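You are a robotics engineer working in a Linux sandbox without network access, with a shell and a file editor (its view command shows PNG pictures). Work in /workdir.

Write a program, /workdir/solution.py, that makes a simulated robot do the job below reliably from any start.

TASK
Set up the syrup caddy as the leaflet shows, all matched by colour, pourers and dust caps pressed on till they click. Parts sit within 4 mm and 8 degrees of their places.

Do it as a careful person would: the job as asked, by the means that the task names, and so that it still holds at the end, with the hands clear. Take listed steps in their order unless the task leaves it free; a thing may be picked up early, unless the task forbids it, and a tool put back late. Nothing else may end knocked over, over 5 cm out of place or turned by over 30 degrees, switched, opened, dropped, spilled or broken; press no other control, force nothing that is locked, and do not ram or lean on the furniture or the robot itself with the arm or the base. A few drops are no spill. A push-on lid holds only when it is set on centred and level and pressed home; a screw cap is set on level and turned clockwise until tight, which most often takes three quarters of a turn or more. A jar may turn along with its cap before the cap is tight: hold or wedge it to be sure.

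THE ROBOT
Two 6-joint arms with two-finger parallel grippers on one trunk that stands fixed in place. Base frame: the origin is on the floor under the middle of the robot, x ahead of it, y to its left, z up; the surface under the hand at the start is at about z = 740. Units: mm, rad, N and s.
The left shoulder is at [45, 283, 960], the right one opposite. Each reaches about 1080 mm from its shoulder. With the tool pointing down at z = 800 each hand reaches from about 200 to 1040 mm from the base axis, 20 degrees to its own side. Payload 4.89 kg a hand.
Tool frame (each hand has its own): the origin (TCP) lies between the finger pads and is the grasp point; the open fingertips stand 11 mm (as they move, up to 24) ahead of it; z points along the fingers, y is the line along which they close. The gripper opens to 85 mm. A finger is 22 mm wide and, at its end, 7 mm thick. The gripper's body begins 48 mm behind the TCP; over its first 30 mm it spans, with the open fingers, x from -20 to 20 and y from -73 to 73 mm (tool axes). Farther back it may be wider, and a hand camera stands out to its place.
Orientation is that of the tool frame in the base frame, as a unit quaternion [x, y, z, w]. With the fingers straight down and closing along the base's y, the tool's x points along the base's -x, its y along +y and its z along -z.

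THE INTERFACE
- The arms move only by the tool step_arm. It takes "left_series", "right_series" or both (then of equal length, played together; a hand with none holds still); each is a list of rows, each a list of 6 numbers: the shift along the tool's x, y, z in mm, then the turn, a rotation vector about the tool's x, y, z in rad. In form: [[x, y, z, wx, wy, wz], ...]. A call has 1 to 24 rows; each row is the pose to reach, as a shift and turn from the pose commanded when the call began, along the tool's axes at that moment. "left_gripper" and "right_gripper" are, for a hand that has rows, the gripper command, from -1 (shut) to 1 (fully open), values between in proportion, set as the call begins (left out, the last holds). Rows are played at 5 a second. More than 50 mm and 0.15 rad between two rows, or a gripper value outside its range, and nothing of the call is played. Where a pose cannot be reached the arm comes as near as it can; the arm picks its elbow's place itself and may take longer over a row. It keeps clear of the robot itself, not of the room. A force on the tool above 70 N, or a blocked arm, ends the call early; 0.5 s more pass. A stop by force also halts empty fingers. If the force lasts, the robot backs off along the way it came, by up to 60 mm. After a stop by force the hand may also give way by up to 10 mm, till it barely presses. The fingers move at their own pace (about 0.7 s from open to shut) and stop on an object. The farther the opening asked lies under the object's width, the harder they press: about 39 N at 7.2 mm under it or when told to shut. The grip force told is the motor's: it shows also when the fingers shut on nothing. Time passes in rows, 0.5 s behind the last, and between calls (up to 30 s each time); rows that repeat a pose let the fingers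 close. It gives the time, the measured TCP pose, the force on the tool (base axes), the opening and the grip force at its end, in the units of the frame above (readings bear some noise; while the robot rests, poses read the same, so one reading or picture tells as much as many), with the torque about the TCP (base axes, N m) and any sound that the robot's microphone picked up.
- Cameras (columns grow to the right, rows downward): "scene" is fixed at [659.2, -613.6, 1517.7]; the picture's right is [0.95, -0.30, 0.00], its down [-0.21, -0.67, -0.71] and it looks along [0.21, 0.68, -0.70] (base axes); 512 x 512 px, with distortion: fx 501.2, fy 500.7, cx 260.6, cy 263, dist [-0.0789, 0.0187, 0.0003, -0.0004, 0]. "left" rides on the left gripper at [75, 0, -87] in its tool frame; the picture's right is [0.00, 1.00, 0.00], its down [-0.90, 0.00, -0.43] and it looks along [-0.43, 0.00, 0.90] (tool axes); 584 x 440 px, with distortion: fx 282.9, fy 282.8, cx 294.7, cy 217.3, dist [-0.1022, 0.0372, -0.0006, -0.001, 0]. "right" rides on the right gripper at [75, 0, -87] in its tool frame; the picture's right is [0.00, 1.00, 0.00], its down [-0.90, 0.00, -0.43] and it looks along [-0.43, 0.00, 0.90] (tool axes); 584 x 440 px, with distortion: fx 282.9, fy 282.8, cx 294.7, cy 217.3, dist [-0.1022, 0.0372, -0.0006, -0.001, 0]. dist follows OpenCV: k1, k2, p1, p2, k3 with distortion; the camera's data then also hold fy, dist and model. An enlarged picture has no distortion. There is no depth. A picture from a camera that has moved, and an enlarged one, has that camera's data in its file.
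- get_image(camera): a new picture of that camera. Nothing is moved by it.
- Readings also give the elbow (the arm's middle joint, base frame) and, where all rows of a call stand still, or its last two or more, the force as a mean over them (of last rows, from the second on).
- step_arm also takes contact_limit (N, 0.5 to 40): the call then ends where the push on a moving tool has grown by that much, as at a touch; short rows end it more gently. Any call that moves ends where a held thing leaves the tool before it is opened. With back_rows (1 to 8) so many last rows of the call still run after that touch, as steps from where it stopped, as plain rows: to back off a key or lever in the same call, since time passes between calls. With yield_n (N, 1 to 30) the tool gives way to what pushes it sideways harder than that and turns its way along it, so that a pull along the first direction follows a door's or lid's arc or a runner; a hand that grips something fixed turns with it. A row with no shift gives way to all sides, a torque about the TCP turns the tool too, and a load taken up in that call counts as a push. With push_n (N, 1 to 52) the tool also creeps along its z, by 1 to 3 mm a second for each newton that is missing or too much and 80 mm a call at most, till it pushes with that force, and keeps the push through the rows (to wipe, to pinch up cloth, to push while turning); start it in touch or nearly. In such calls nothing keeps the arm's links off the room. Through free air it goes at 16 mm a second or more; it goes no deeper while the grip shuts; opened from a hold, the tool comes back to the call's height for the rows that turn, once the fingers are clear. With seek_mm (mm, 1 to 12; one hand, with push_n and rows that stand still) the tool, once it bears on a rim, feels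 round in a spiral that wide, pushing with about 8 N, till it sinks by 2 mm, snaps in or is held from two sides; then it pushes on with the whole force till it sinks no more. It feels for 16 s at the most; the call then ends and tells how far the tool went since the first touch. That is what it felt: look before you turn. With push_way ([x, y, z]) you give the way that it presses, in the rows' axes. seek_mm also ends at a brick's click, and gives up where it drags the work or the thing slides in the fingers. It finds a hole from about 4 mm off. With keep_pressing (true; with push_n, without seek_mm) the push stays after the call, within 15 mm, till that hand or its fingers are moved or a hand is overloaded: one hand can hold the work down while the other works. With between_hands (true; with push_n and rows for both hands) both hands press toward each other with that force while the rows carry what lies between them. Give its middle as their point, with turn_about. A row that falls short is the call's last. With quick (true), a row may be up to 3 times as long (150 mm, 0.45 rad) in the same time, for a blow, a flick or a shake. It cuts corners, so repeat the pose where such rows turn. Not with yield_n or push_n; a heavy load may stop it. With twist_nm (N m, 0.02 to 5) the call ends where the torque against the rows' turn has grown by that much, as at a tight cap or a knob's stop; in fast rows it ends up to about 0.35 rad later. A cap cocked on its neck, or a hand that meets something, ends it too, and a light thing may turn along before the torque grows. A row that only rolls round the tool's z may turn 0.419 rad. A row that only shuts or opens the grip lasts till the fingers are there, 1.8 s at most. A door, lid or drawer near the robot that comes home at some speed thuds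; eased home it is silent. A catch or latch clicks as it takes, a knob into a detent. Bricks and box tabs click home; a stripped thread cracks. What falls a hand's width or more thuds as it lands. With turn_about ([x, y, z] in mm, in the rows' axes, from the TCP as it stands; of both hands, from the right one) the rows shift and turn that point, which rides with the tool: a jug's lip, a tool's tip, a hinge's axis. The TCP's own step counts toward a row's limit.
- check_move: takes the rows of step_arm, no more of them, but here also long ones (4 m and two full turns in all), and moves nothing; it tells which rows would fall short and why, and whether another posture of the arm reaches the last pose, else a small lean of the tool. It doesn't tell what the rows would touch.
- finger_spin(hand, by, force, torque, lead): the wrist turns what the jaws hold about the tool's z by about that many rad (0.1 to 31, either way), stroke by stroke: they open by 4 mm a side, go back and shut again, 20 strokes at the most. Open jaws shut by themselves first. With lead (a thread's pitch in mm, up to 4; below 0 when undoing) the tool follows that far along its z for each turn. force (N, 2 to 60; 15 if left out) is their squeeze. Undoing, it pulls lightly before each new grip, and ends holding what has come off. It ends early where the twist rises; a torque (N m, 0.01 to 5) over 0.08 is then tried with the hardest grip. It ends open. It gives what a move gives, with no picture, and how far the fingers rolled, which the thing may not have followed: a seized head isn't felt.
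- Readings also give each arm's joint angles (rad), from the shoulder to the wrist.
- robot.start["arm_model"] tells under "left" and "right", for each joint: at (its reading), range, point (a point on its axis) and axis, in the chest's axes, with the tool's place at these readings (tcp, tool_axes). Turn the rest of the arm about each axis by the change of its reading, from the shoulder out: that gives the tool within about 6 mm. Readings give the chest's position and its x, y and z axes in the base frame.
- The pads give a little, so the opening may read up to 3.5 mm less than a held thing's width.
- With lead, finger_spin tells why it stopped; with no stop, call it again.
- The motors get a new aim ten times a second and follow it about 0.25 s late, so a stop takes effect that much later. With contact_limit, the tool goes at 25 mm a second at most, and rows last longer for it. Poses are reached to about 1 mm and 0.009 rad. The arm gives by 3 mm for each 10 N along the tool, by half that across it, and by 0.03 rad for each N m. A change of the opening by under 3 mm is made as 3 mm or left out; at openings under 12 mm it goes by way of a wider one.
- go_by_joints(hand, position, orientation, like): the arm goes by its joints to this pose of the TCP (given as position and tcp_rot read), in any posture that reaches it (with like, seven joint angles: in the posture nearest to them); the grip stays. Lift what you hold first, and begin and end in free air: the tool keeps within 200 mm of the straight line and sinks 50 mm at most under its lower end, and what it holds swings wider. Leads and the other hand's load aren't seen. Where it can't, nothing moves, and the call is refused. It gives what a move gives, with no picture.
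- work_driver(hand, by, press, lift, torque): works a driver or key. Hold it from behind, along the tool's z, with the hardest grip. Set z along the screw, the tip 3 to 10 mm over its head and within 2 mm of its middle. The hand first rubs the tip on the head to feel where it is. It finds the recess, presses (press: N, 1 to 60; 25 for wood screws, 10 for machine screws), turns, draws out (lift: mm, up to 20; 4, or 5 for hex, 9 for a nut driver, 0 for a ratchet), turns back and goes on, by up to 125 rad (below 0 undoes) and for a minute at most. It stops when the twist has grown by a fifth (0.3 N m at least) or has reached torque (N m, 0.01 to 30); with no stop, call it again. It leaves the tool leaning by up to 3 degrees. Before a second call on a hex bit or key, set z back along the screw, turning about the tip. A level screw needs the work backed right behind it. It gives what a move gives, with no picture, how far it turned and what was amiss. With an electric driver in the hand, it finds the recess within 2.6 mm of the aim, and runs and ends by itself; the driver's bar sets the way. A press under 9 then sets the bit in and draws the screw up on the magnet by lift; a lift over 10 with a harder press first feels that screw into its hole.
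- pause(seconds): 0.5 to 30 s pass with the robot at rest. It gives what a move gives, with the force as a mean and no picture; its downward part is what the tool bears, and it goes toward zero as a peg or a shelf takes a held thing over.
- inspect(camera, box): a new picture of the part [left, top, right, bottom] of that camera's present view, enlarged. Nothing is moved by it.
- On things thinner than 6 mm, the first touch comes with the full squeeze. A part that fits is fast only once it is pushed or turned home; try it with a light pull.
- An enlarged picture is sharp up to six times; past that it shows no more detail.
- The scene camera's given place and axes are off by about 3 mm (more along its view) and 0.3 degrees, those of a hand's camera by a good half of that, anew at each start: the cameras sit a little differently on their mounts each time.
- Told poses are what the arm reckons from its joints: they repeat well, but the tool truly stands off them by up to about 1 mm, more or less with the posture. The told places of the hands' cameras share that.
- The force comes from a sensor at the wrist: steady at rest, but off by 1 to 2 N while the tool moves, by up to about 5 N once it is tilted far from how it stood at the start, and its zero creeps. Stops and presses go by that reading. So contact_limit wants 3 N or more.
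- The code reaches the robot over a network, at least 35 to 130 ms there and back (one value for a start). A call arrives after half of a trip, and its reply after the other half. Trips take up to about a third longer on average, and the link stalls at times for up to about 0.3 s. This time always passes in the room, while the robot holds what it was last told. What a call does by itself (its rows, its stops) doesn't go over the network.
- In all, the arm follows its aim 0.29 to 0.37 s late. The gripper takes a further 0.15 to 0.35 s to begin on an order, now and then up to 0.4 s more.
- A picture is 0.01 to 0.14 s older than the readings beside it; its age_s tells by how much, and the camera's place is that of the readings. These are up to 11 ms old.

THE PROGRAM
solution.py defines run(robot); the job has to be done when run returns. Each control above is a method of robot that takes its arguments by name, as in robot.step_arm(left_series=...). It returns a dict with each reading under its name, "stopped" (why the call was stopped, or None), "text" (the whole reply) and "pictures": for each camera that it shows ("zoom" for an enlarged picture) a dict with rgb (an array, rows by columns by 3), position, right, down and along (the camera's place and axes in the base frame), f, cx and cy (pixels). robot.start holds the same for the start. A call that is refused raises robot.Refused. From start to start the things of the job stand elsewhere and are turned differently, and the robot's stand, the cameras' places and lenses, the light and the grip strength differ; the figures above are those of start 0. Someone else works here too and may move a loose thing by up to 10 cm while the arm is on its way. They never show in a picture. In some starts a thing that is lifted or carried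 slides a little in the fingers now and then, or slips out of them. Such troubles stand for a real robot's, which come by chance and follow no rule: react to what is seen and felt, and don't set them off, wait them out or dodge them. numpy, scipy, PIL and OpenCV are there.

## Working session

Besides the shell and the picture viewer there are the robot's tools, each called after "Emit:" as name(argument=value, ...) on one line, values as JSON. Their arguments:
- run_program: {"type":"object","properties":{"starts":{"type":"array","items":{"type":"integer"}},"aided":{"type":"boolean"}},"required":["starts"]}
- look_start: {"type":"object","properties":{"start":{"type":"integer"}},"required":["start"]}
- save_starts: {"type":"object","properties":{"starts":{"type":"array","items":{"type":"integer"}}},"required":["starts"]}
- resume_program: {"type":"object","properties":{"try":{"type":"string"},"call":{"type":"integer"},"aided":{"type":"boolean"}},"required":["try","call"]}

Start 0 reads:
time: 0.0
left_position: [565.0, 227.7, 1059.3]
left_tcp_rot: [0.0, 1.0, 0.0, 0.0]
left_ft_force: [0.0, 0.0, 0.0]
left_ft_torque: [0.0, 0.0, 0.0]
left_grip_width: 85.1
left_finger_force: 0.1
left_joint angles: [0.112, 0.094, 0.0, 1.688, 1.782, 1.571, 0.112]
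left_elbow: [99.2, 409.0, 1382.8]
right_position: [561.4, -233.2, 1081.3]
right_tcp_rot: [0.001, 1.0, 0.0, 0.0]
right_ft_force: [0.0, 0.0, 0.0]
right_ft_torque: [0.0, 0.0, 0.0]
right_grip_width: 85.1
right_finger_force: 0.2
right_joint angles: [0.105, 0.073, 0.0, 1.653, 1.726, 1.571, 0.105]
right_elbow: [89.9, -410.1, 1384.1]
chest position: [-0.1, 0.2, 960.0]
chest axes: [[1.0, -0.0004, 0.0], [0.0004, 1.0, 0.0], [0.0, 0.0, 1.0]]
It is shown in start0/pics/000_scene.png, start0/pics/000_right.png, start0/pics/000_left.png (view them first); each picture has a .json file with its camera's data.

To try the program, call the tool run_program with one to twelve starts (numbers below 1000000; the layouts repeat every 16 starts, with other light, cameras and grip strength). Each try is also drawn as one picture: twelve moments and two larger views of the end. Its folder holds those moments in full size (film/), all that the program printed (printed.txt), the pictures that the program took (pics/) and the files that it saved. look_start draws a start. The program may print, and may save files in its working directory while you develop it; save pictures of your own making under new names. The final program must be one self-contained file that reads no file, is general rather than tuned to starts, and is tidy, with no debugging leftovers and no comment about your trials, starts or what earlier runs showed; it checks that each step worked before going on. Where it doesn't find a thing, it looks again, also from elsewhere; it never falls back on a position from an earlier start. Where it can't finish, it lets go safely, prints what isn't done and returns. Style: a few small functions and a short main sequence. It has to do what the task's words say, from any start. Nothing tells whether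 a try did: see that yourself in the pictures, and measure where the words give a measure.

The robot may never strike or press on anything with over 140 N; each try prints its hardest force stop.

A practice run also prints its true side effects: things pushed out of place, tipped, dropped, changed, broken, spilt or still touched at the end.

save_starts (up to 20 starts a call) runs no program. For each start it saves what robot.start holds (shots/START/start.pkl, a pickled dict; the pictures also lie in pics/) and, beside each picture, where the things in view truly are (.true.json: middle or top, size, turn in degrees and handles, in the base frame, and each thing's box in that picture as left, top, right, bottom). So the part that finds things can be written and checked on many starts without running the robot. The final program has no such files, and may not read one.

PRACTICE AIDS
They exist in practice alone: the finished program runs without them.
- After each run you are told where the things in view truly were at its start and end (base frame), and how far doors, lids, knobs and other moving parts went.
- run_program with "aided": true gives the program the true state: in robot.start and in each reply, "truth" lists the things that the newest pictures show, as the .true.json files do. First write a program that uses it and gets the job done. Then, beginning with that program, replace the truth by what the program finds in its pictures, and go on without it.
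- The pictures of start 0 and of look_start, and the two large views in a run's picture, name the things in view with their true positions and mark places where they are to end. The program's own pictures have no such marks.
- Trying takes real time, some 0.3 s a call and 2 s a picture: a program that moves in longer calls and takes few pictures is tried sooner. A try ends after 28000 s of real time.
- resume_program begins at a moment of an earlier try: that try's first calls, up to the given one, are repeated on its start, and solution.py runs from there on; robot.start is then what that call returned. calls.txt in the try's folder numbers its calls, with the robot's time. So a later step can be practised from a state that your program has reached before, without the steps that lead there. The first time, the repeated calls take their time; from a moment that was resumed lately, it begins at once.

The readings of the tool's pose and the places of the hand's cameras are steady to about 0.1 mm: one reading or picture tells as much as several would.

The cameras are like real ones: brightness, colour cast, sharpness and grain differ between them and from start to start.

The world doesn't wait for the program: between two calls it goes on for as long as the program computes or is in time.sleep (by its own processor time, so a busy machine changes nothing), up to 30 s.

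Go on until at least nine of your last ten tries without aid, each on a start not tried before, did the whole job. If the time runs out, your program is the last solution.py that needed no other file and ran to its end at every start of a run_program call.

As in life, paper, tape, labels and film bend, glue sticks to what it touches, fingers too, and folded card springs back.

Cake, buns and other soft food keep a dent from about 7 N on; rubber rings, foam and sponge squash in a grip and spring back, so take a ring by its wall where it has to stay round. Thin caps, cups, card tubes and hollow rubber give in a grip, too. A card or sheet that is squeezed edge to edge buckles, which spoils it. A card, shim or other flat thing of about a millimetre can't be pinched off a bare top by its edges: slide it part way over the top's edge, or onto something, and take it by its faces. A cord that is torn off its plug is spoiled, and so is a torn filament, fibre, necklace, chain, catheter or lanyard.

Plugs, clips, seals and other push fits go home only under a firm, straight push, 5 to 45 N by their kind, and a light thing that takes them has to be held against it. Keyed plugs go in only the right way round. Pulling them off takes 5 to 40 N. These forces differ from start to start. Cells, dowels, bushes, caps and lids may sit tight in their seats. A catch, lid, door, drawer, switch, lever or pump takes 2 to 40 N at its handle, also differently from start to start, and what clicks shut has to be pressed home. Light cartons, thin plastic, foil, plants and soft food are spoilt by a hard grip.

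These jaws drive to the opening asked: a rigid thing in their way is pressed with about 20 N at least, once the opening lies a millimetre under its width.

```bash
cd /workdir; ls -laR . | head -50; cat start0/pics/*.json; nproc; python3 -c "import cv2, scipy, numpy; print(cv2.__version__, scipy.__version__, numpy.__version__)"
```

```text
.:
total 16
drwxr-xr-x  4 agent agent 4096 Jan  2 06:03 .
drwxr-xr-x 22 root  root  4096 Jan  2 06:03 ..
drwxr-xr-x  2 agent agent 4096 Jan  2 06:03 pics
drwxr-xr-x  3 agent agent 4096 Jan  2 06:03 start0

./pics:
total 8
drwxr-xr-x 2 agent agent 4096 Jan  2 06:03 .
drwxr-xr-x 4 agent agent 4096 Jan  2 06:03 ..

./start0:
total 12
drwxr-xr-x 3 agent agent 4096 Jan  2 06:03 .
drwxr-xr-x 4 agent agent 4096 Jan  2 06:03 ..
drwxr-xr-x 2 agent agent 4096 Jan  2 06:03 pics

./start0/pics:
total 1176
drwxr-xr-x 2 agent agent   4096 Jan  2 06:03 .
drwxr-xr-x 3 agent agent   4096 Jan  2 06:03 ..
-rw-r--r-- 1 agent agent    271 Jan  1  1970 000_left.json
-rw-r--r-- 1 agent agent 388555 Jan  1  1970 000_left.png
-rw-r--r-- 1 agent agent    273 Jan  1  1970 000_right.json
-rw-r--r-- 1 agent agent 379648 Jan  1  1970 000_right.png
-rw-r--r-- 1 agent agent    276 Jan  1  1970 000_scene.json
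-rw-r--r-- 1 agent agent 410891 Jan  1  1970 000_scene.png
{"position": [491.0, 227.0, 1146.9], "right": [0.002, 1.0, -0.0003], "down": [0.903, -0.0017, 0.4297], "along": [0.4297, -0.0012, -0.903], "f": 282.9, "cx": 294.7, "cy": 217.3, "fy": 282.8, "dist": [-0.1022, 0.0372, -0.0006, -0.001, 0], "model": "radial", "age_s": 0.051}{"position": [486.7, -234.0, 1166.7], "right": [0.0027, 1.0, -0.0001], "down": [0.903, -0.0025, 0.4296], "along": [0.4296, -0.0012, -0.903], "f": 282.9, "cx": 294.7, "cy": 217.3, "fy": 282.8, "dist": [-0.1022, 0.0372, -0.0006, -0.001, 0], "model": "radial", "age_s": 0.052}{"position": [659.2, -613.6, 1517.7], "right": [0.9543, -0.2987, 0.0], "down": [-0.2092, -0.6684, -0.7138], "along": [0.2132, 0.6812, -0.7004], "f": 501.2, "cx": 260.6, "cy": 263.0, "fy": 500.7, "dist": [-0.0789, 0.0187, 0.0003, -0.0004, 0], "model": "radial", "age_s": 0.086}2
4.12.0 1.16.1 2.3.5
```

View /workdir/start0/pics/000_scene.png

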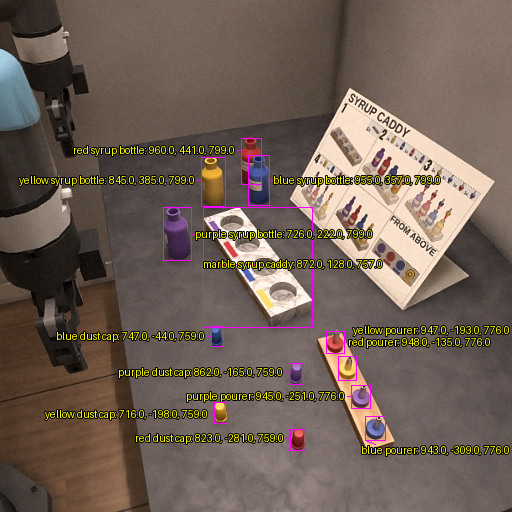

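View /workdir/start0/pics/000_right.png

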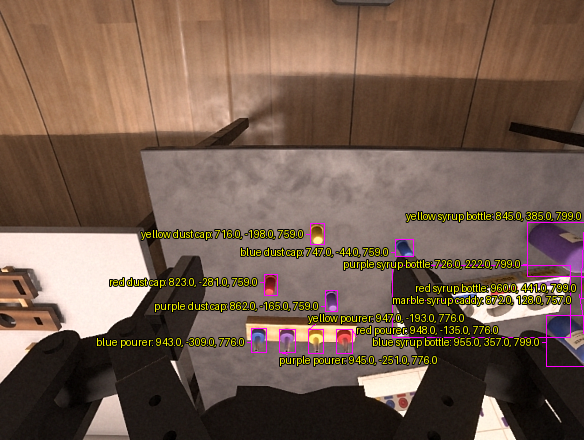

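View /workdir/start0/pics/000_left.png

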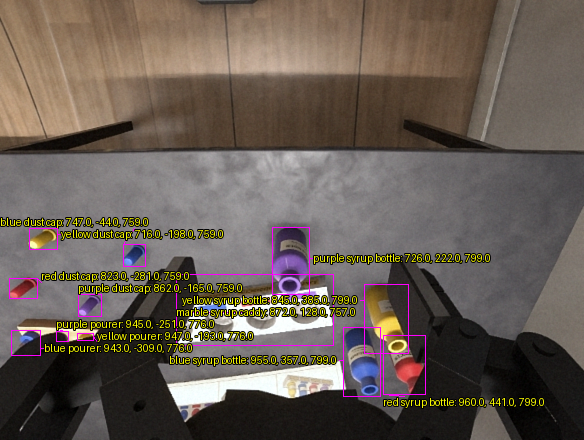

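Emit:
save_starts(starts=[0,1,2,3,4,5,6,7,8,9,10,11,12,13,14,15])

```text
shots/0: start.pkl, pics/000_scene.true.json, pics/000_right.true.json, pics/000_left.true.json
shots/1: start.pkl, pics/000_scene.true.json, pics/000_right.true.json, pics/000_left.true.json
shots/2: start.pkl, pics/000_scene.true.json, pics/000_right.true.json, pics/000_left.true.json
shots/3: start.pkl, pics/000_scene.true.json, pics/000_right.true.json, pics/000_left.true.json
shots/4: start.pkl, pics/000_scene.true.json, pics/000_right.true.json, pics/000_left.true.json
shots/5: start.pkl, pics/000_scene.true.json, pics/000_right.true.json, pics/000_left.true.json
shots/6: start.pkl, pics/000_scene.true.json, pics/000_right.true.json, pics/000_left.true.json
shots/7: start.pkl, pics/000_scene.true.json, pics/000_right.true.json, pics/000_left.true.json
shots/8: start.pkl, pics/000_scene.true.json, pics/000_right.true.json, pics/000_left.true.json
shots/9: start.pkl, pics/000_scene.true.json, pics/000_right.true.json, pics/000_left.true.json
shots/10: start.pkl, pics/000_scene.true.json, pics/000_right.true.json, pics/000_left.true.json
shots/11: start.pkl, pics/000_scene.true.json, pics/000_right.true.json, pics/000_left.true.json
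shots/12: start.pkl, pics/000_scene.true.json, pics/000_right.true.json, pics/000_left.true.json
shots/13: start.pkl, pics/000_scene.true.json, pics/000_right.true.json, pics/000_left.true.json
shots/14: start.pkl, pics/000_scene.true.json, pics/000_right.true.json, pics/000_left.true.json
shots/15: start.pkl, pics/000_scene.true.json, pics/000_right.true.json, pics/000_left.true.json
```

Emit:
look_start(start=1)

```text
time: 0.0
left_position: [579.3, 287.8, 1008.0]
left_tcp_rot: [0.0, 1.0, 0.0, 0.001]
left_ft_force: [0.0, 0.0, 0.0]
left_ft_torque: [0.0, 0.0, 0.0]
left_grip_width: 85.1
left_finger_force: 0.2
left_joint angles: [-0.003, 0.117, 0.0, 1.798, 1.916, 1.571, -0.005]
left_elbow: [109.9, 412.9, 1382.2]
right_position: [688.6, -344.7, 991.5]
right_tcp_rot: [0.0, 1.0, 0.0, 0.0]
right_ft_force: [0.0, 0.0, 0.0]
right_ft_torque: [0.0, 0.0, 0.0]
right_grip_width: 85.1
right_finger_force: 0.0
right_joint angles: [-0.094, 0.354, 0.0, 1.541, 1.897, 1.571, -0.093]
right_elbow: [207.0, -427.3, 1359.2]
chest position: [-0.0, 0.1, 960.0]
chest axes: [[1.0, -0.0004, 0.0], [0.0004, 1.0, 0.0], [0.0, 0.0, 1.0]]
pictures: runs/002_start1/pics/000_scene.png, runs/002_start1/pics/000_right.png, runs/002_start1/pics/000_left.png
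```

```bash
cd /workdir; ls shots/0 shots/0/pics; cat shots/0/pics/000_scene.true.json; python3 -c "
import pickle
d=pickle.load(open('shots/0/start.pkl','rb'))
for k,v in d.items():
    if k=='pictures':
        for c,p in v.items(): print(c,{a:(b if a!='rgb' else b.shape) for a,b in p.items()})
    else: print(k,repr(v))
"
```

```text
shots/0:
pics
start.pkl

shots/0/pics:
000_left.json
000_left.png
000_left.true.json
000_right.json
000_right.png
000_right.true.json
000_scene.json
000_scene.png
000_scene.true.json
{"time_s": 0.0, "things": [{"name": "marble syrup caddy", "centre": [872.0, 128.0, 757.0], "size": [330.0, 92.0, 34.0], "yaw": -80.0, "tilt": 0, "foot_top_z": [740.0, 774.0], "box": [203, 207, 312, 327]}, {"name": "purple syrup bottle", "centre": [726.0, 222.0, 799.0], "size": [52.0, 52.0, 118.0], "yaw": -126.0, "tilt": 0, "foot_top_z": [740.0, 858.0], "box": [163, 207, 191, 260]}, {"name": "red syrup bottle", "centre": [960.0, 441.0, 799.0], "size": [52.0, 52.0, 118.0], "yaw": -71.0, "tilt": 0, "foot_top_z": [740.0, 858.0], "box": [241, 138, 261, 184]}, {"name": "blue syrup bottle", "centre": [955.0, 357.0, 799.0], "size": [52.0, 52.0, 118.0], "yaw": -69.0, "tilt": 0, "foot_top_z": [740.0, 858.0], "box": [248, 155, 269, 205]}, {"name": "yellow syrup bottle", "centre": [845.0, 385.0, 799.0], "size": [52.0, 52.0, 118.0], "yaw": -123.0, "tilt": 0, "foot_top_z": [740.0, 858.0], "box": [201, 157, 225, 206]}, {"name": "purple pourer", "centre": [945.0, -251.0, 776.0], "size": [30.0, 30.0, 60.0], "yaw": -92.0, "tilt": 0, "foot_top_z": [746.0, 806.0], "box": [351, 385, 370, 408]}, {"name": "purple dust cap", "centre": [862.0, -165.0, 759.0], "size": [23.0, 23.0, 38.0], "yaw": -123.0, "tilt": 0, "foot_top_z": [740.0, 778.0], "box": [289, 363, 303, 384]}, {"name": "red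 pourer", "centre": [948.0, -135.0, 776.0], "size": [30.0, 30.0, 60.0], "yaw": -92.0, "tilt": 0, "foot_top_z": [746.0, 806.0], "box": [326, 331, 344, 353]}, {"name": "red dust cap", "centre": [823.0, -281.0, 759.0], "size": [23.0, 23.0, 38.0], "yaw": -59.0, "tilt": 0, "foot_top_z": [740.0, 778.0], "box": [290, 429, 305, 450]}, {"name": "blue pourer", "centre": [943.0, -309.0, 776.0], "size": [30.0, 30.0, 60.0], "yaw": -92.0, "tilt": 0, "foot_top_z": [746.0, 806.0], "box": [365, 416, 385, 440]}, {"name": "blue dust cap", "centre": [747.0, -44.0, 759.0], "size": [23.0, 23.0, 38.0], "yaw": -71.0, "tilt": 0, "foot_top_z": [740.0, 778.0], "box": [211, 326, 223, 346]}, {"name": "yellow pourer", "centre": [947.0, -193.0, 776.0], "size": [30.0, 30.0, 60.0], "yaw": -92.0, "tilt": 0, "foot_top_z": [746.0, 806.0], "box": [338, 356, 356, 380]}, {"name": "yellow dust cap", "centre": [716.0, -198.0, 759.0], "size": [23.0, 23.0, 38.0], "yaw": -105.0, "tilt": 0, "foot_top_z": [740.0, 778.0], "box": [214, 402, 227, 423]}]}stopped None
text 'time: 0.0\nleft_position: [565.0, 227.7, 1059.3]\nleft_tcp_rot: [0.0, 1.0, 0.0, 0.0]\nleft_ft_force: [0.0, 0.0, 0.0]\nleft_ft_torque: [0.0, 0.0, 0.0]\nleft_grip_width: 85.1\nleft_finger_force: 0.1\nleft_joint angles: [0.112, 0.094, 0.0, 1.688, 1.782, 1.571, 0.112]\nleft_elbow: [99.2, 409.0, 1382.8]\nright_position: [561.4, -233.2, 1081.3]\nright_tcp_rot: [0.001, 1.0, 0.0, 0.0]\nright_ft_force: [0.0, 0.0, 0.0]\nright_ft_torque: [0.0, 0.0, 0.0]\nright_grip_width: 85.1\nright_finger_force: 0.2\nright_joint angles: [0.105, 0.073, 0.0, 1.653, 1.726, 1.571, 0.105]\nright_elbow: [89.9, -410.1, 1384.1]\nchest position: [-0.1, 0.2, 960.0]\nchest axes: [[1.0, -0.0004, 0.0], [0.0004, 1.0, 0.0], [0.0, 0.0, 1.0]]'
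time 0.0
left_position [565.0, 227.7, 1059.3]
left_tcp_rot [0.0, 1.0, 0.0, 0.0]
left_ft_force [0.0, 0.0, 0.0]
left_ft_torque [0.0, 0.0, 0.0]
left_grip_width 85.1
left_finger_force 0.1
left_joint angles [0.112, 0.094, 0.0, 1.688, 1.782, 1.571, 0.112]
left_elbow [99.2, 409.0, 1382.8]
right_position [561.4, -233.2, 1081.3]
right_tcp_rot [0.001, 1.0, 0.0, 0.0]
right_ft_force [0.0, 0.0, 0.0]
right_ft_torque [0.0, 0.0, 0.0]
right_grip_width 85.1
right_finger_force 0.2
right_joint angles [0.105, 0.073, 0.0, 1.653, 1.726, 1.571, 0.105]
right_elbow [89.9, -410.1, 1384.1]
chest position [-0.1, 0.2, 960.0]
chest axes [[1.0, -0.0004, 0.0], [0.0004, 1.0, 0.0], [0.0, 0.0, 1.0]]
scene {'position': array([ 659.2, -613.6, 1517.7]), 'right': array([ 0.9543, -0.2987,  0.    ]), 'down': array([-0.2092, -0.6684, -0.7138]), 'along': array([ 0.2132,  0.6812, -0.7004]), 'f': 501.2, 'cx': 260.6, 'cy': 263.0, 'fy': 500.7, 'dist': array([-0.0789,  0.0187,  0.0003, -0.0004,  0.    ]), 'model': 'radial', 'age_s': 0.086, 'rgb': (512, 512, 3)}
right {'position': array([ 486.7, -234. , 1166.7]), 'right': array([ 2.7e-03,  1.0e+00, -1.0e-04]), 'down': array([ 0.903 , -0.0025,  0.4296]), 'along': array([ 0.4296, -0.0012, -0.903 ]), 'f': 282.9, 'cx': 294.7, 'cy': 217.3, 'fy': 282.8, 'dist': array([-0.1022,  0.0372, -0.0006, -0.001 ,  0.    ]), 'model': 'radial', 'age_s': 0.052, 'rgb': (440, 584, 3)}
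left {'position': array([ 491. ,  227. , 1146.9]), 'right': array([ 2.e-03,  1.e+00, -3.e-04]), 'down': array([ 0.903 , -0.0017,  0.4297]), 'along': array([ 0.4297, -0.0012, -0.903 ]), 'f': 282.9, 'cx': 294.7, 'cy': 217.3, 'fy': 282.8, 'dist': array([-0.1022,  0.0372, -0.0006, -0.001 ,  0.    ]), 'model': 'radial', 'age_s': 0.051, 'rgb': (440, 584, 3)}
arm_model {'left': {'at': [0.11257, 0.09355, 0.0, 1.68756, 1.78128, 1.57045, 0.11222], 'range': [[-2.96706, 2.96706], [-1.65806, 1.95477], [0.0, 0.0], [0.03491, 2.86234], [-1.15192, 4.76475], [-2.96706, 2.96706], [-3.05433, 3.05433]], 'point': [[60.0, 420.0, 0.0], [44.5, 282.9, 0.0], [44.5, 282.9, 0.0], [98.7, 408.6, 423.1], [479.6, 365.5, 341.3], [465.4, 239.3, 341.3], [564.7, 228.1, 241.3]], 'axis': [[0.0, 0.0, -1.0], [0.1123, 0.9937, 0.0], [0.0, 0.0, 0.0], [0.1123, 0.9937, 0.0], [-0.1123, -0.9937, 0.0], [0.9937, -0.1123, 0.0002], [-0.0002, 0.0003, 1.0]], 'slides': [False, False, False, False, False, False, False], 'tcp': [564.8, 228.0, 99.3], 'tool_axes': [[-1.0, 0.0003, -0.0002], [0.0003, 1.0, -0.0003], [0.0002, -0.0003, -1.0]]}, 'right': {'at': [0.10402, 0.0733, 0.0, 1.65265, 1.72631, 1.5708, 0.10489], 'range': [[-2.96706, 2.96706], [-1.65806, 1.95477], [0.0, 0.0], [0.03491, 2.86234], [-1.15192, 4.76475], [-2.96706, 2.96706], [-3.05433, 3.05433]], 'point': [[60.0, -420.0, 0.0], [45.7, -282.7, 0.0], [45.7, -282.7, 0.0], [90.2, -409.8, 423.9], [475.4, -369.6, 363.3], [462.2, -243.3, 363.3], [561.7, -232.9, 263.3]], 'axis': [[0.0, 0.0, 1.0], [-0.1039, 0.9946, 0.0], [0.0, 0.0, 0.0], [-0.1039, 0.9946, 0.0], [0.1039, -0.9946, 0.0], [-0.9946, -0.1039, -0.0003], [0.0003, 0.0, -1.0]], 'slides': [False, False, False, False, False, False, False], 'tcp': [561.7, -232.9, 121.3], 'tool_axes': [[-1.0, 0.0008, -0.0003], [0.0008, 1.0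, 0.0], [0.0003, 0.0, -1.0]]}}
```

```bash
cd /workdir; python3 -c "
import cv2,numpy as np
for g in range(4):
    ims=[cv2.resize(cv2.imread(f'shots/{i}/pics/000_scene.png'),None,fx=1.5,fy=1.5,interpolation=cv2.INTER_CUBIC) for i in range(4*g,4*g+4)]
    cv2.imwrite(f'pics/m{g}.png',np.vstack([np.hstack(ims[:2]),np.hstack(ims[2:])]))
"
```

```text
(no output)
```

View /workdir/pics/m0.png

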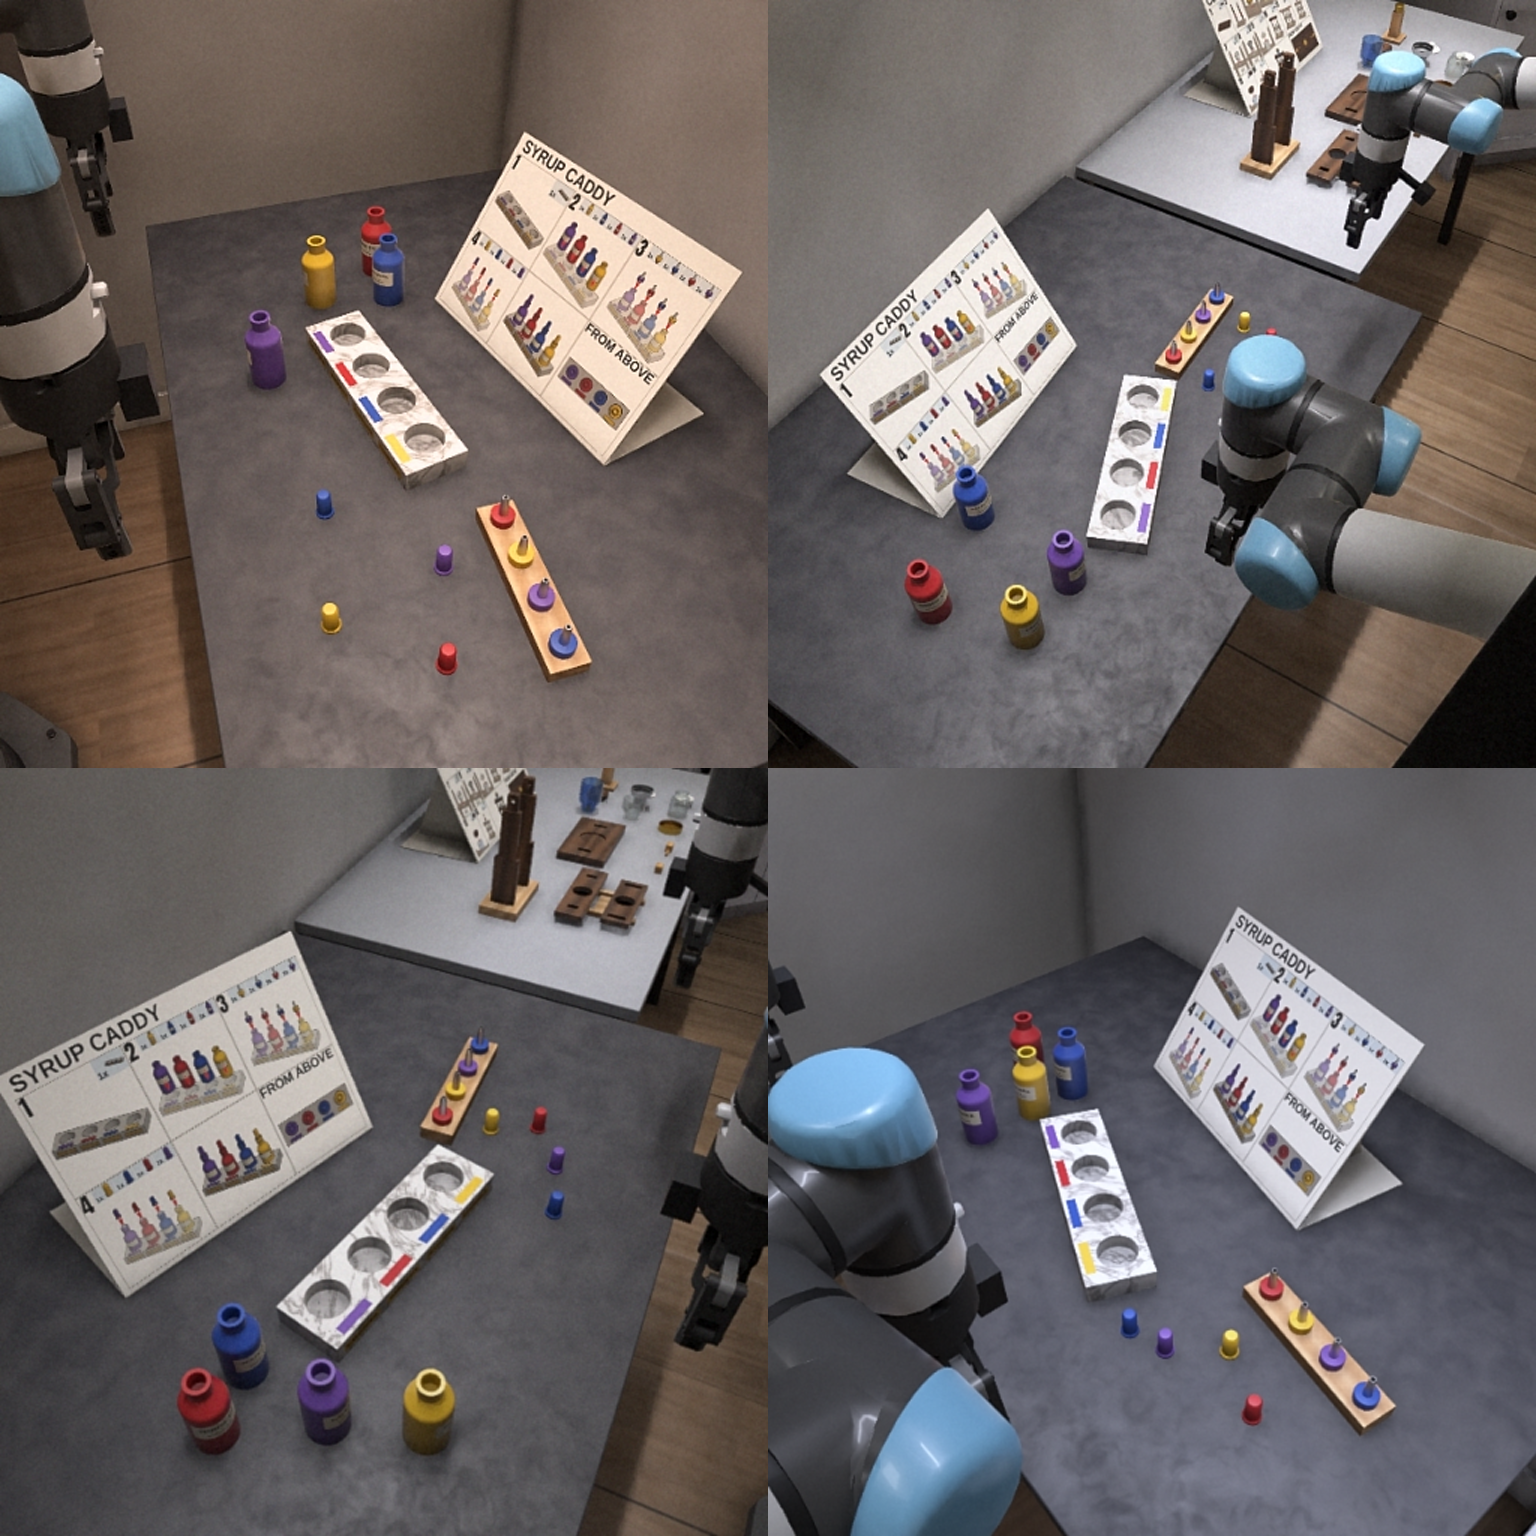

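View /workdir/pics/m1.png

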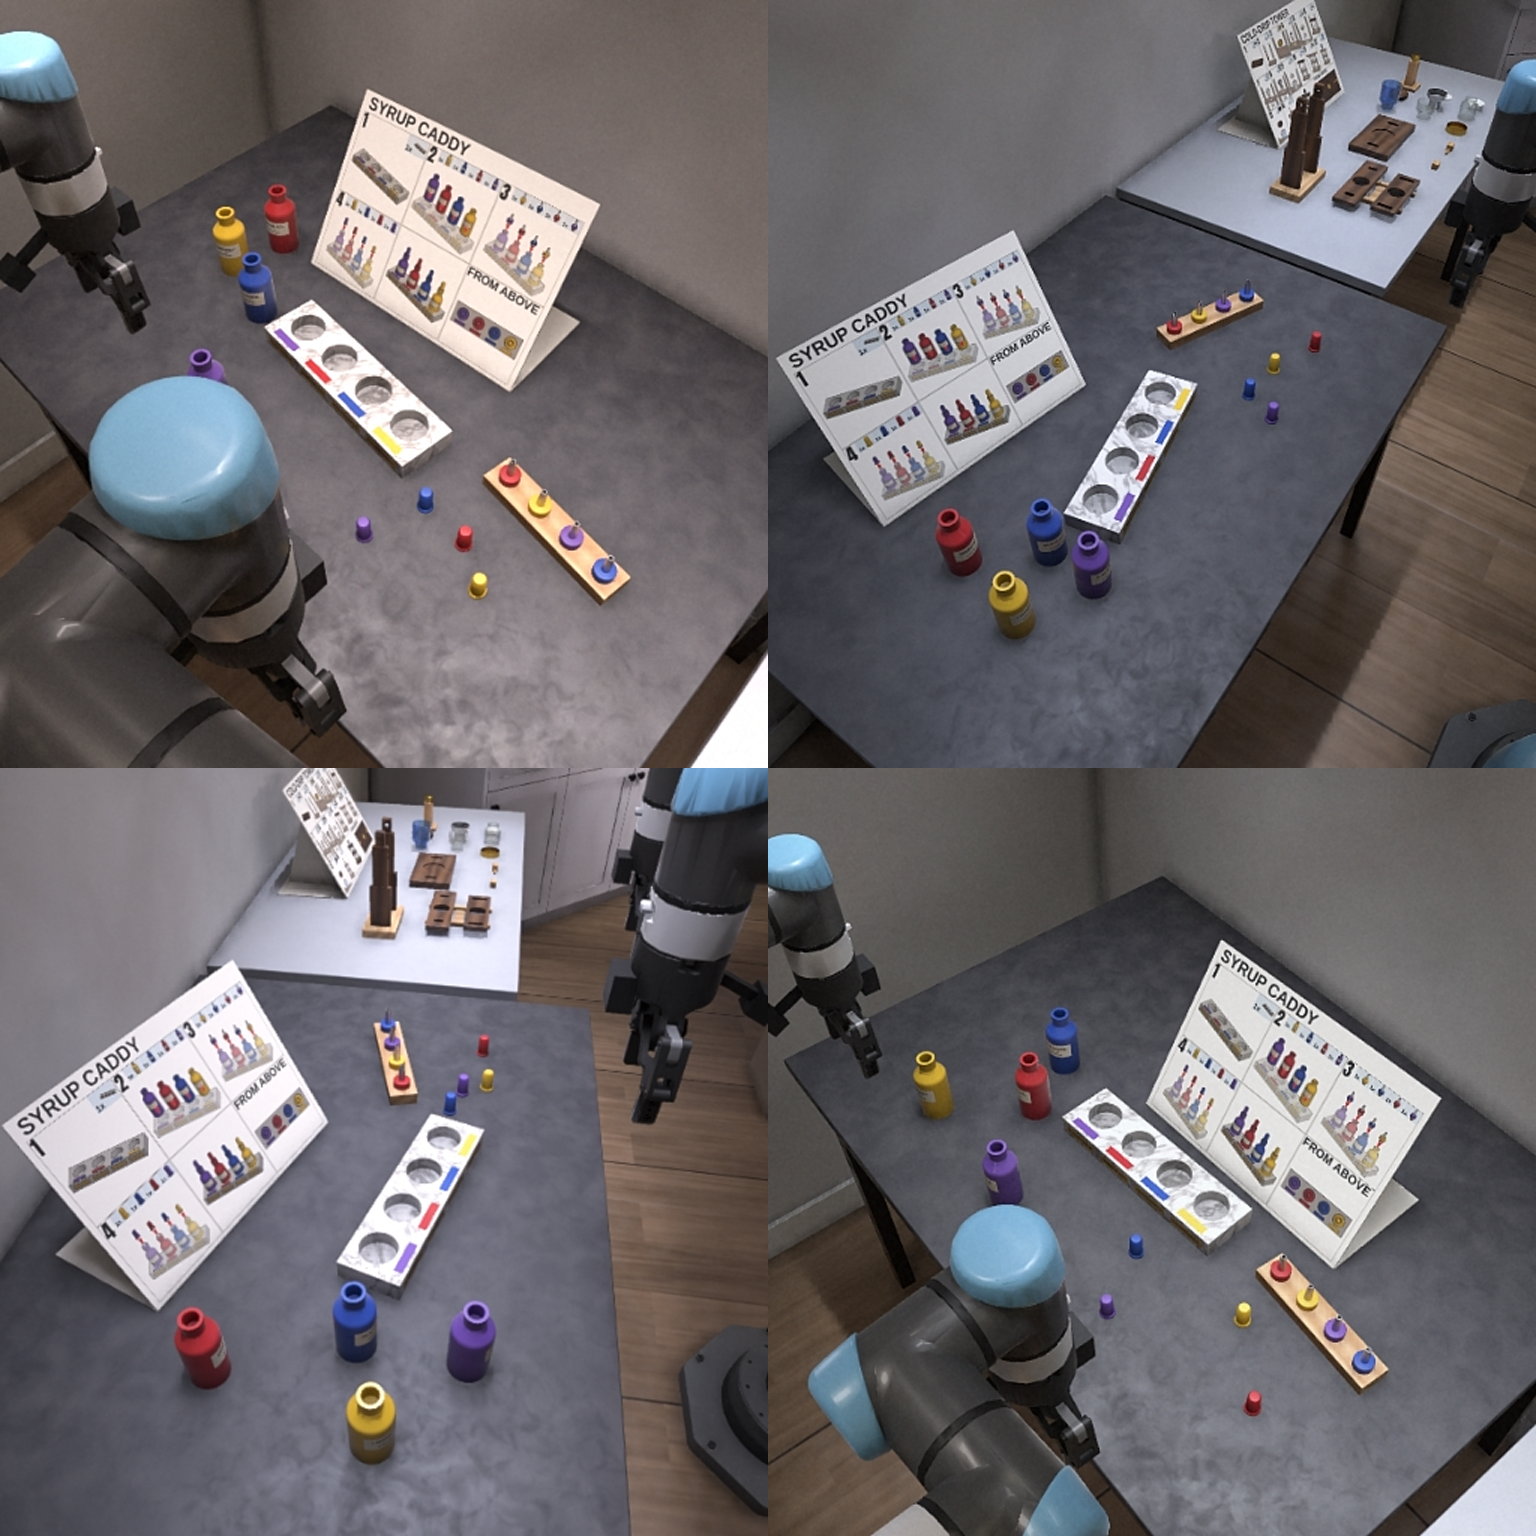

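```bash
cd /workdir; python3 -c "
import json,pickle
for i in range(16):
    T={}
    for c in ['scene','left','right']:
        for t in json.load(open(f'shots/{i}/pics/000_{c}.true.json'))['things']: T[t['name']]=t
    d=pickle.load(open(f'shots/{i}/start.pkl','rb'))
    print(i,'L',d['left_position'],'R',d['right_position'],'cam',d['scene']['position'])
    s=''
    for n in sorted(T,key=lambda n:(n.split()[-1],n)):
        t=T[n]; w=n.split(); s+='%s-%s(%d,%d,%d|%d) '%(w[0][:3],w[-1][:3],*t['centre'],t['yaw'])
    print('   ',s)
"
```

```text
Traceback (most recent call last):
  File "<string>", line 8, in <module>
    print(i,'L',d['left_position'],'R',d['right_position'],'cam',d['scene']['position'])
                                                                 ~^^^^^^^^^
KeyError: 'scene'
```

```bash
cd /workdir; python3 -c "
import json,pickle
for i in range(16):
    T={}
    for c in ['scene','left','right']:
        for t in json.load(open(f'shots/{i}/pics/000_{c}.true.json'))['things']: T[t['name']]=t
    d=pickle.load(open(f'shots/{i}/start.pkl','rb'))
    print(i,'L',d['left_position'],'R',d['right_position'],'cam',d['pictures']['scene']['position'])
    s=''
    for n in sorted(T,key=lambda n:(n.split()[-1],n)):
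        t=T[n]; w=n.split(); s+='%s-%s(%d,%d,%d|%d) '%(w[0][:3],w[-1][:3],*t['centre'],t['yaw'])
    print('   ',s)
"
```

```text
0 L [565.0, 227.7, 1059.3] R [561.4, -233.2, 1081.3] cam [ 659.2 -613.6 1517.7]
    blu-bot(955,357,799|-69) pur-bot(726,222,799|-126) red-bot(960,441,799|-71) yel-bot(845,385,799|-123) mar-cad(872,128,757|-80) blu-cap(747,-44,759|-71) pur-cap(862,-165,759|-123) red-cap(823,-281,759|-59) yel-cap(716,-198,759|-105) blu-pou(943,-309,776|-92) pur-pou(945,-251,776|-92) red-pou(948,-135,776|-92) yel-pou(947,-193,776|-92) 
1 L [579.3, 287.8, 1008.0] R [688.6, -344.7, 991.5] cam [ 368.1  818.4 1902.2]
    blu-bot(1005,332,799|-92) pur-bot(818,346,799|-67) red-bot(958,489,799|-111) yel-bot(821,448,799|-79) mar-cad(851,116,757|-67) blu-cap(834,-97,759|-103) pur-cap(748,-143,759|-85) red-cap(789,-245,759|-100) yel-cap(850,-258,759|-88) blu-pou(920,-278,776|-87) pur-pou(917,-220,776|-87) red-pou(911,-104,776|-87) yel-pou(914,-162,776|-87) bee-res(916,-191,751|-87) 
2 L [564.7, 265.8, 1043.2] R [662.9, -252.3, 1014.4] cam [ 640.4  676.5 1552.5]
    blu-bot(972,358,799|-90) pur-bot(858,374,799|-85) red-bot(961,436,799|-112) yel-bot(757,338,799|-71) mar-cad(893,135,757|-102) blu-cap(727,-16,759|-75) pur-cap(749,-94,759|-64) red-cap(796,-160,759|-124) yel-cap(858,-127,759|-89) blu-pou(933,-269,776|-87) pur-pou(930,-211,776|-87) red-pou(924,-95,776|-87) yel-pou(927,-153,776|-87) bee-res(928,-182,751|-87) 
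3 L [558.8, 272.7, 1030.7] R [536.3, -163.2, 1010.0] cam [ 472.6 -481.4 1534. ]
    blu-bot(991,365,799|-100) pur-bot(818,367,799|-84) red-bot(961,448,799|-87) yel-bot(915,362,799|-85) mar-cad(868,135,757|-113) blu-cap(777,-65,759|-67) pur-cap(793,-114,759|-110) red-cap(813,-242,759|-65) yel-cap(851,-164,759|-118) blu-pou(916,-316,776|-98) pur-pou(924,-259,776|-98) red-pou(940,-144,776|-98) yel-pou(932,-201,776|-98) 
4 L [665.5, 236.5, 1042.9] R [517.6, -214.2, 1095.4] cam [ 446.  -407.8 1656.2]
    blu-bot(928,351,799|-83) pur-bot(755,250,799|-95) red-bot(1063,450,799|-81) yel-bot(968,467,799|-73) mar-cad(922,129,757|-96) blu-cap(851,-81,759|-68) pur-cap(763,-54,759|-119) red-cap(844,-156,759|-102) yel-cap(807,-211,759|-78) blu-pou(925,-314,776|-99) pur-pou(933,-257,776|-99) red-pou(951,-142,776|-99) yel-pou(942,-200,776|-99) 
5 L [313.7, 528.7, 966.6] R [537.2, -160.1, 1074.5] cam [ 439.   742.9 1700.6]
    blu-bot(901,355,799|-97) pur-bot(815,361,799|-75) red-bot(995,440,799|-75) yel-bot(867,469,799|-71) mar-cad(900,135,757|-78) blu-cap(813,-90,759|-109) pur-cap(752,-63,759|-126) red-cap(770,-268,759|-71) yel-cap(806,-171,759|-124) blu-pou(939,-302,776|-113) pur-pou(961,-248,776|-113) red-pou(1006,-141,776|-113) yel-pou(983,-195,776|-113) 
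6 L [636.5, 237.8, 1096.1] R [583.8, -188.1, 1043.5] cam [ 797.1  786.6 1502.6]
    blu-bot(904,362,799|-101) pur-bot(765,367,799|-69) red-bot(1073,427,799|-62) yel-bot(863,482,799|-120) mar-cad(860,118,757|-106) blu-cap(833,-103,759|-113) pur-cap(815,-157,759|-93) red-cap(787,-281,759|-74) yel-cap(774,-178,759|-77) blu-pou(972,-299,776|-73) pur-pou(955,-243,776|-73) red-pou(920,-132,776|-73) yel-pou(938,-188,776|-73) 
7 L [599.0, 331.7, 1053.4] R [503.9, -244.9, 1080.2] cam [ 356.3 -596.4 1928.6]
    blu-bot(953,399,799|-71) pur-bot(721,227,799|-117) red-bot(856,345,799|-110) yel-bot(732,448,799|-92) mar-cad(923,118,757|-86) blu-cap(813,21,759|-59) pur-cap(720,-32,759|-85) red-cap(782,-267,759|-117) yel-cap(859,-161,759|-128) blu-pou(930,-320,776|-94) pur-pou(934,-262,776|-94) red-pou(942,-146,776|-94) yel-pou(938,-204,776|-94) 
8 L [629.3, 253.1, 1037.1] R [695.4, -342.8, 1057.0] cam [ 631.8  589.3 1665.5]
    blu-bot(1005,317,799|-67) pur-bot(803,357,799|-109) red-bot(980,445,799|-86) yel-bot(791,476,799|-65) mar-cad(837,134,757|-106) blu-cap(844,-70,759|-109) pur-cap(759,-80,759|-108) red-cap(830,-282,759|-71) yel-cap(817,-158,759|-57) blu-pou(938,-254,776|-82) pur-pou(929,-197,776|-82) red-pou(913,-82,776|-82) yel-pou(921,-140,776|-82) bee-res(925,-168,751|-82) 
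9 L [589.3, 243.5, 1095.7] R [593.2, -217.5, 1095.6] cam [ 721.1 -549.7 1623.6]
    blu-bot(873,369,799|-65) pur-bot(770,366,799|-98) red-bot(1024,441,799|-88) yel-bot(860,480,799|-80) mar-cad(869,136,757|-102) blu-cap(729,-20,759|-98) pur-cap(735,-123,759|-120) red-cap(783,-205,759|-56) yel-cap(830,-110,759|-65) blu-pou(918,-311,776|-101) pur-pou(929,-254,776|-101) red-pou(950,-140,776|-101) yel-pou(940,-197,776|-101) 
10 L [605.5, 323.8, 1040.2] R [531.3, -178.9, 1042.2] cam [ 637.6  628.7 1628.3]
    blu-bot(1025,362,799|-72) pur-bot(861,359,799|-114) red-bot(991,442,799|-73) yel-bot(877,487,799|-53) mar-cad(852,137,757|-113) blu-cap(852,-66,759|-72) pur-cap(767,-86,759|-124) red-cap(753,-261,759|-101) yel-cap(842,-174,759|-116) blu-pou(913,-279,776|-93) pur-pou(917,-221,776|-93) red-pou(924,-105,776|-93) yel-pou(920,-163,776|-93) 
11 L [530.2, 269.0, 1008.7] R [671.6, -354.9, 1095.0] cam [ 497.6  708.4 1582.1]
    blu-bot(940,403,799|-73) pur-bot(747,262,799|-58) red-bot(1056,458,799|-122) yel-bot(805,402,799|-69) mar-cad(927,138,757|-104) blu-cap(857,-88,759|-104) pur-cap(875,-150,759|-75) red-cap(753,-158,759|-98) yel-cap(786,-221,759|-120) blu-pou(933,-268,776|-103) pur-pou(947,-212,776|-103) red-pou(974,-99,776|-103) yel-pou(960,-155,776|-103) 
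12 L [661.2, 247.8, 1037.6] R [615.9, -250.5, 1052.8] cam [ 696.2 -641.2 1489.9]
    blu-bot(916,374,799|-86) pur-bot(767,301,799|-105) red-bot(950,464,799|-65) yel-bot(826,463,799|-95) mar-cad(888,139,757|-85) blu-cap(745,-34,759|-71) pur-cap(802,-79,759|-86) red-cap(770,-159,759|-118) yel-cap(870,-133,759|-69) blu-pou(964,-292,776|-91) pur-pou(965,-234,776|-91) red-pou(967,-118,776|-91) yel-pou(966,-176,776|-91) 
13 L [613.7, 277.5, 995.1] R [598.9, -238.7, 1067.8] cam [ 544.4 -591.4 1466.3]
    blu-bot(992,353,799|-64) pur-bot(766,321,799|-89) red-bot(948,473,799|-77) yel-bot(843,446,799|-54) mar-cad(891,129,757|-81) blu-cap(757,-36,759|-90) pur-cap(777,-143,759|-88) red-cap(854,-175,759|-96) yel-cap(785,-216,759|-68) blu-pou(914,-272,776|-103) pur-pou(927,-216,776|-103) red-pou(953,-103,776|-103) yel-pou(940,-159,776|-103) 
14 L [559.2, 269.3, 1060.1] R [539.6, -256.6, 1056.8] cam [ 469.6 -897.1 1751.4]
    blu-bot(925,368,799|-101) pur-bot(800,260,799|-125) red-bot(1052,418,799|-101) yel-bot(824,411,799|-70) mar-cad(919,143,757|-87) blu-cap(806,-23,759|-103) pur-cap(733,-127,759|-81) red-cap(813,-252,759|-95) yel-cap(833,-159,759|-103) blu-pou(938,-290,776|-87) pur-pou(935,-232,776|-87) red-pou(930,-116,776|-87) yel-pou(932,-174,776|-87) 
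15 L [628.2, 187.3, 1023.0] R [635.2, -223.2, 1053.1] cam [ 525.9  765.3 1506. ]
    blu-bot(1034,315,799|-94) pur-bot(873,360,799|-64) red-bot(1022,442,799|-58) yel-bot(872,472,799|-102) mar-cad(862,138,757|-76) blu-cap(789,-78,759|-76) pur-cap(773,-150,759|-96) red-cap(803,-278,759|-102) yel-cap(754,-230,759|-94) blu-pou(947,-304,776|-79) pur-pou(936,-247,776|-79) red-pou(913,-133,776|-79) yel-pou(924,-190,776|-79) bee-res(930,-218,751|-79) 
```

View /workdir/runs/002_start1/pics/000_scene.png

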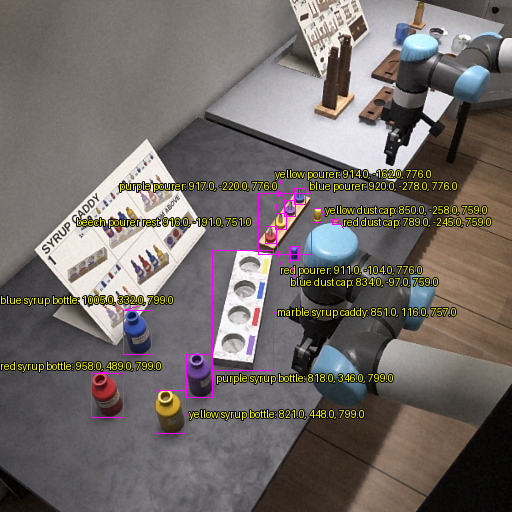

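```bash
cd /workdir; cat > solution.py <<'EOF'
import numpy as np, cv2
def run(robot):
    for n,b in [('leaf',[280,80,500,310]),('l1',[310,85,420,195]),('l2',[360,120,440,200]),('l3',[400,160,490,250]),('l4',[288,148,368,228]),('l5',[325,180,405,260]),('l6',[365,205,450,290]),('pour',[320,325,405,410]),('cap',[270,355,355,440]),('bot',[190,130,275,215]),('cad',[195,200,325,330])]:
        r=robot.inspect(camera='scene',box=b)
        p=r['pictures']['zoom']
        print(n,p['rgb'].shape,{k:v for k,v in p.items() if k!='rgb'})
        print(r['text'])
EOF
```

```text
(no output)
```

Emit:
run_program(starts=[0])

```text
start 0: the program ran to its end; ended at 1 s after 11 calls; force stops 0; side effects: none; picture: runs/003_start0/film.png
truly, at the start (base frame, mm): marble syrup caddy middle [872.0, 128.0, 757.0], turned -80.0 degrees; purple syrup bottle middle [726.0, 222.0, 799.0], turned -126.0 degrees; red syrup bottle middle [960.0, 441.0, 799.0], turned -71.0 degrees; blue syrup bottle middle [955.0, 357.0, 799.0], turned -69.0 degrees; yellow syrup bottle middle [845.0, 385.0, 799.0], turned -123.0 degrees; purple pourer middle [945.0, -251.0, 776.0], turned -92.0 degrees; purple dust cap middle [862.0, -165.0, 759.0], turned -123.0 degrees; red pourer middle [948.0, -135.0, 776.0], turned -92.0 degrees; red dust cap middle [823.0, -281.0, 759.0], turned -59.0 degrees; blue pourer middle [943.0, -309.0, 776.0], turned -92.0 degrees; blue dust cap middle [747.0, -44.0, 759.0], turned -71.0 degrees; yellow pourer middle [947.0, -193.0, 776.0], turned -92.0 degrees; yellow dust cap middle [716.0, -198.0, 759.0], turned -105.0 degrees
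truly, at the end (base frame, mm): marble syrup caddy middle [872.0, 128.0, 757.0], turned -80.0 degrees; purple syrup bottle middle [726.0, 222.0, 799.0], turned -126.0 degrees; red syrup bottle middle [960.0, 441.0, 799.0], turned -71.0 degrees; blue syrup bottle middle [955.0, 357.0, 799.0], turned -69.0 degrees; yellow syrup bottle middle [845.0, 385.0, 799.0], turned -123.0 degrees; purple pourer middle [945.0, -251.0, 776.0], turned -92.0 degrees; purple dust cap middle [862.0, -165.0, 759.0], turned -123.0 degrees; red pourer middle [948.0, -135.0, 776.0], turned -92.0 degrees; red dust cap middle [823.0, -281.0, 759.0], turned -59.0 degrees; blue pourer middle [943.0, -309.0, 776.0], turned -92.0 degrees; blue dust cap middle [747.0, -44.0, 759.0], turned -71.0 degrees; yellow pourer middle [947.0, -193.0, 776.0], turned -92.0 degrees; yellow dust cap middle [716.0, -198.0, 759.0], turned -105.0 degrees
, 'f': 3105.4, 'cx': -619.1, 'cy': 903.3, 'age_s': 0.083}
6.20 times; it has an f, cx and cy of its own
l3 (512, 512, 3) {'position': array([ 659.2, -613.6, 1517.7]), 'right': array([ 0.9543, -0.2987,  0.    ]), 'down': array([-0.2092, -0.6684, -0.7138]), 'along': array([ 0.2132,  0.6812, -0.7004]), 'f': 2733.1, 'cx': -765.1, 'cy': 578.6, 'age_s': 0.057}
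5.45 times; it has an f, cx and cy of its own
l4 (512, 512, 3) {'position': array([ 659.2, -613.6, 1517.7]), 'right': array([ 0.9543, -0.2987,  0.    ]), 'down': array([-0.2092, -0.6684, -0.7138]), 'along': array([ 0.2132,  0.6812, -0.7004]), 'f': 3167.9, 'cx': -173.1, 'cy': 733.4, 'age_s': 0.107}
6.32 times; it has an f, cx and cy of its own
l5 (512, 512, 3) {'position': array([ 659.2, -613.6, 1517.7]), 'right': array([ 0.9543, -0.2987,  0.    ]), 'down': array([-0.2092, -0.6684, -0.7138]), 'along': array([ 0.2132,  0.6812, -0.7004]), 'f': 3157.8, 'cx': -406.6, 'cy': 529.5, 'age_s': 0.081}
6.30 times; it has an f, cx and cy of its own
l6 (512, 512, 3) {'position': array([ 659.2, -613.6, 1517.7]), 'right': array([ 0.9543, -0.2987,  0.    ]), 'down': array([-0.2092, -0.6684, -0.7138]), 'along': array([ 0.2132,  0.6812, -0.7004]), 'f': 2949.0, 'cx': -616.7, 'cy': 348.6, 'age_s': 0.054}
5.88 times; it has an f, cx and cy of its own
pour (512, 512, 3) {'position': array([ 659.2, -613.6, 1517.7]), 'right': array([ 0.9543, -0.2987,  0.    ]), 'down': array([-0.2092, -0.6684, -0.7138]), 'along': array([ 0.2132,  0.6812, -0.7004]), 'f': 2951.9, 'cx': -350.4, 'cy': -366.4, 'age_s': 0.104}
5.89 times; it has an f, cx and cy of its own
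cap (512, 512, 3) {'position': array([ 659.2, -613.6, 1517.7]), 'right': array([ 0.9543, -0.2987,  0.    ]), 'down': array([-0.2092, -0.6684, -0.7138]), 'along': array([ 0.2132,  0.6812, -0.7004]), 'f': 2949.0, 'cx': -53.1, 'cy': -543.5, 'age_s': 0.088}
5.88 times; it has an f, cx and cy of its own
bot (512, 512, 3) {'position': array([ 659.2, -613.6, 1517.7]), 'right': array([ 0.9543, -0.2987,  0.    ]), 'down': array([-0.2092, -0.6684, -0.7138]), 'along': array([ 0.2132,  0.6812, -0.7004]), 'f': 2984.3, 'cx': 424.5, 'cy': 798.3, 'age_s': 0.061}
5.95 times; it has an f, cx and cy of its own
cad (512, 512, 3) {'position': array([ 659.2, -613.6, 1517.7]), 'right': array([ 0.9543, -0.2987,  0.    ]), 'down': array([-0.2092, -0.6684, -0.7138]), 'along': array([ 0.2132,  0.6812, -0.7004]), 'f': 1966.6, 'cx': 258.2, 'cy': 248.0, 'age_s': 0.111}
3.92 times; it has an f, cx and cy of its own
```

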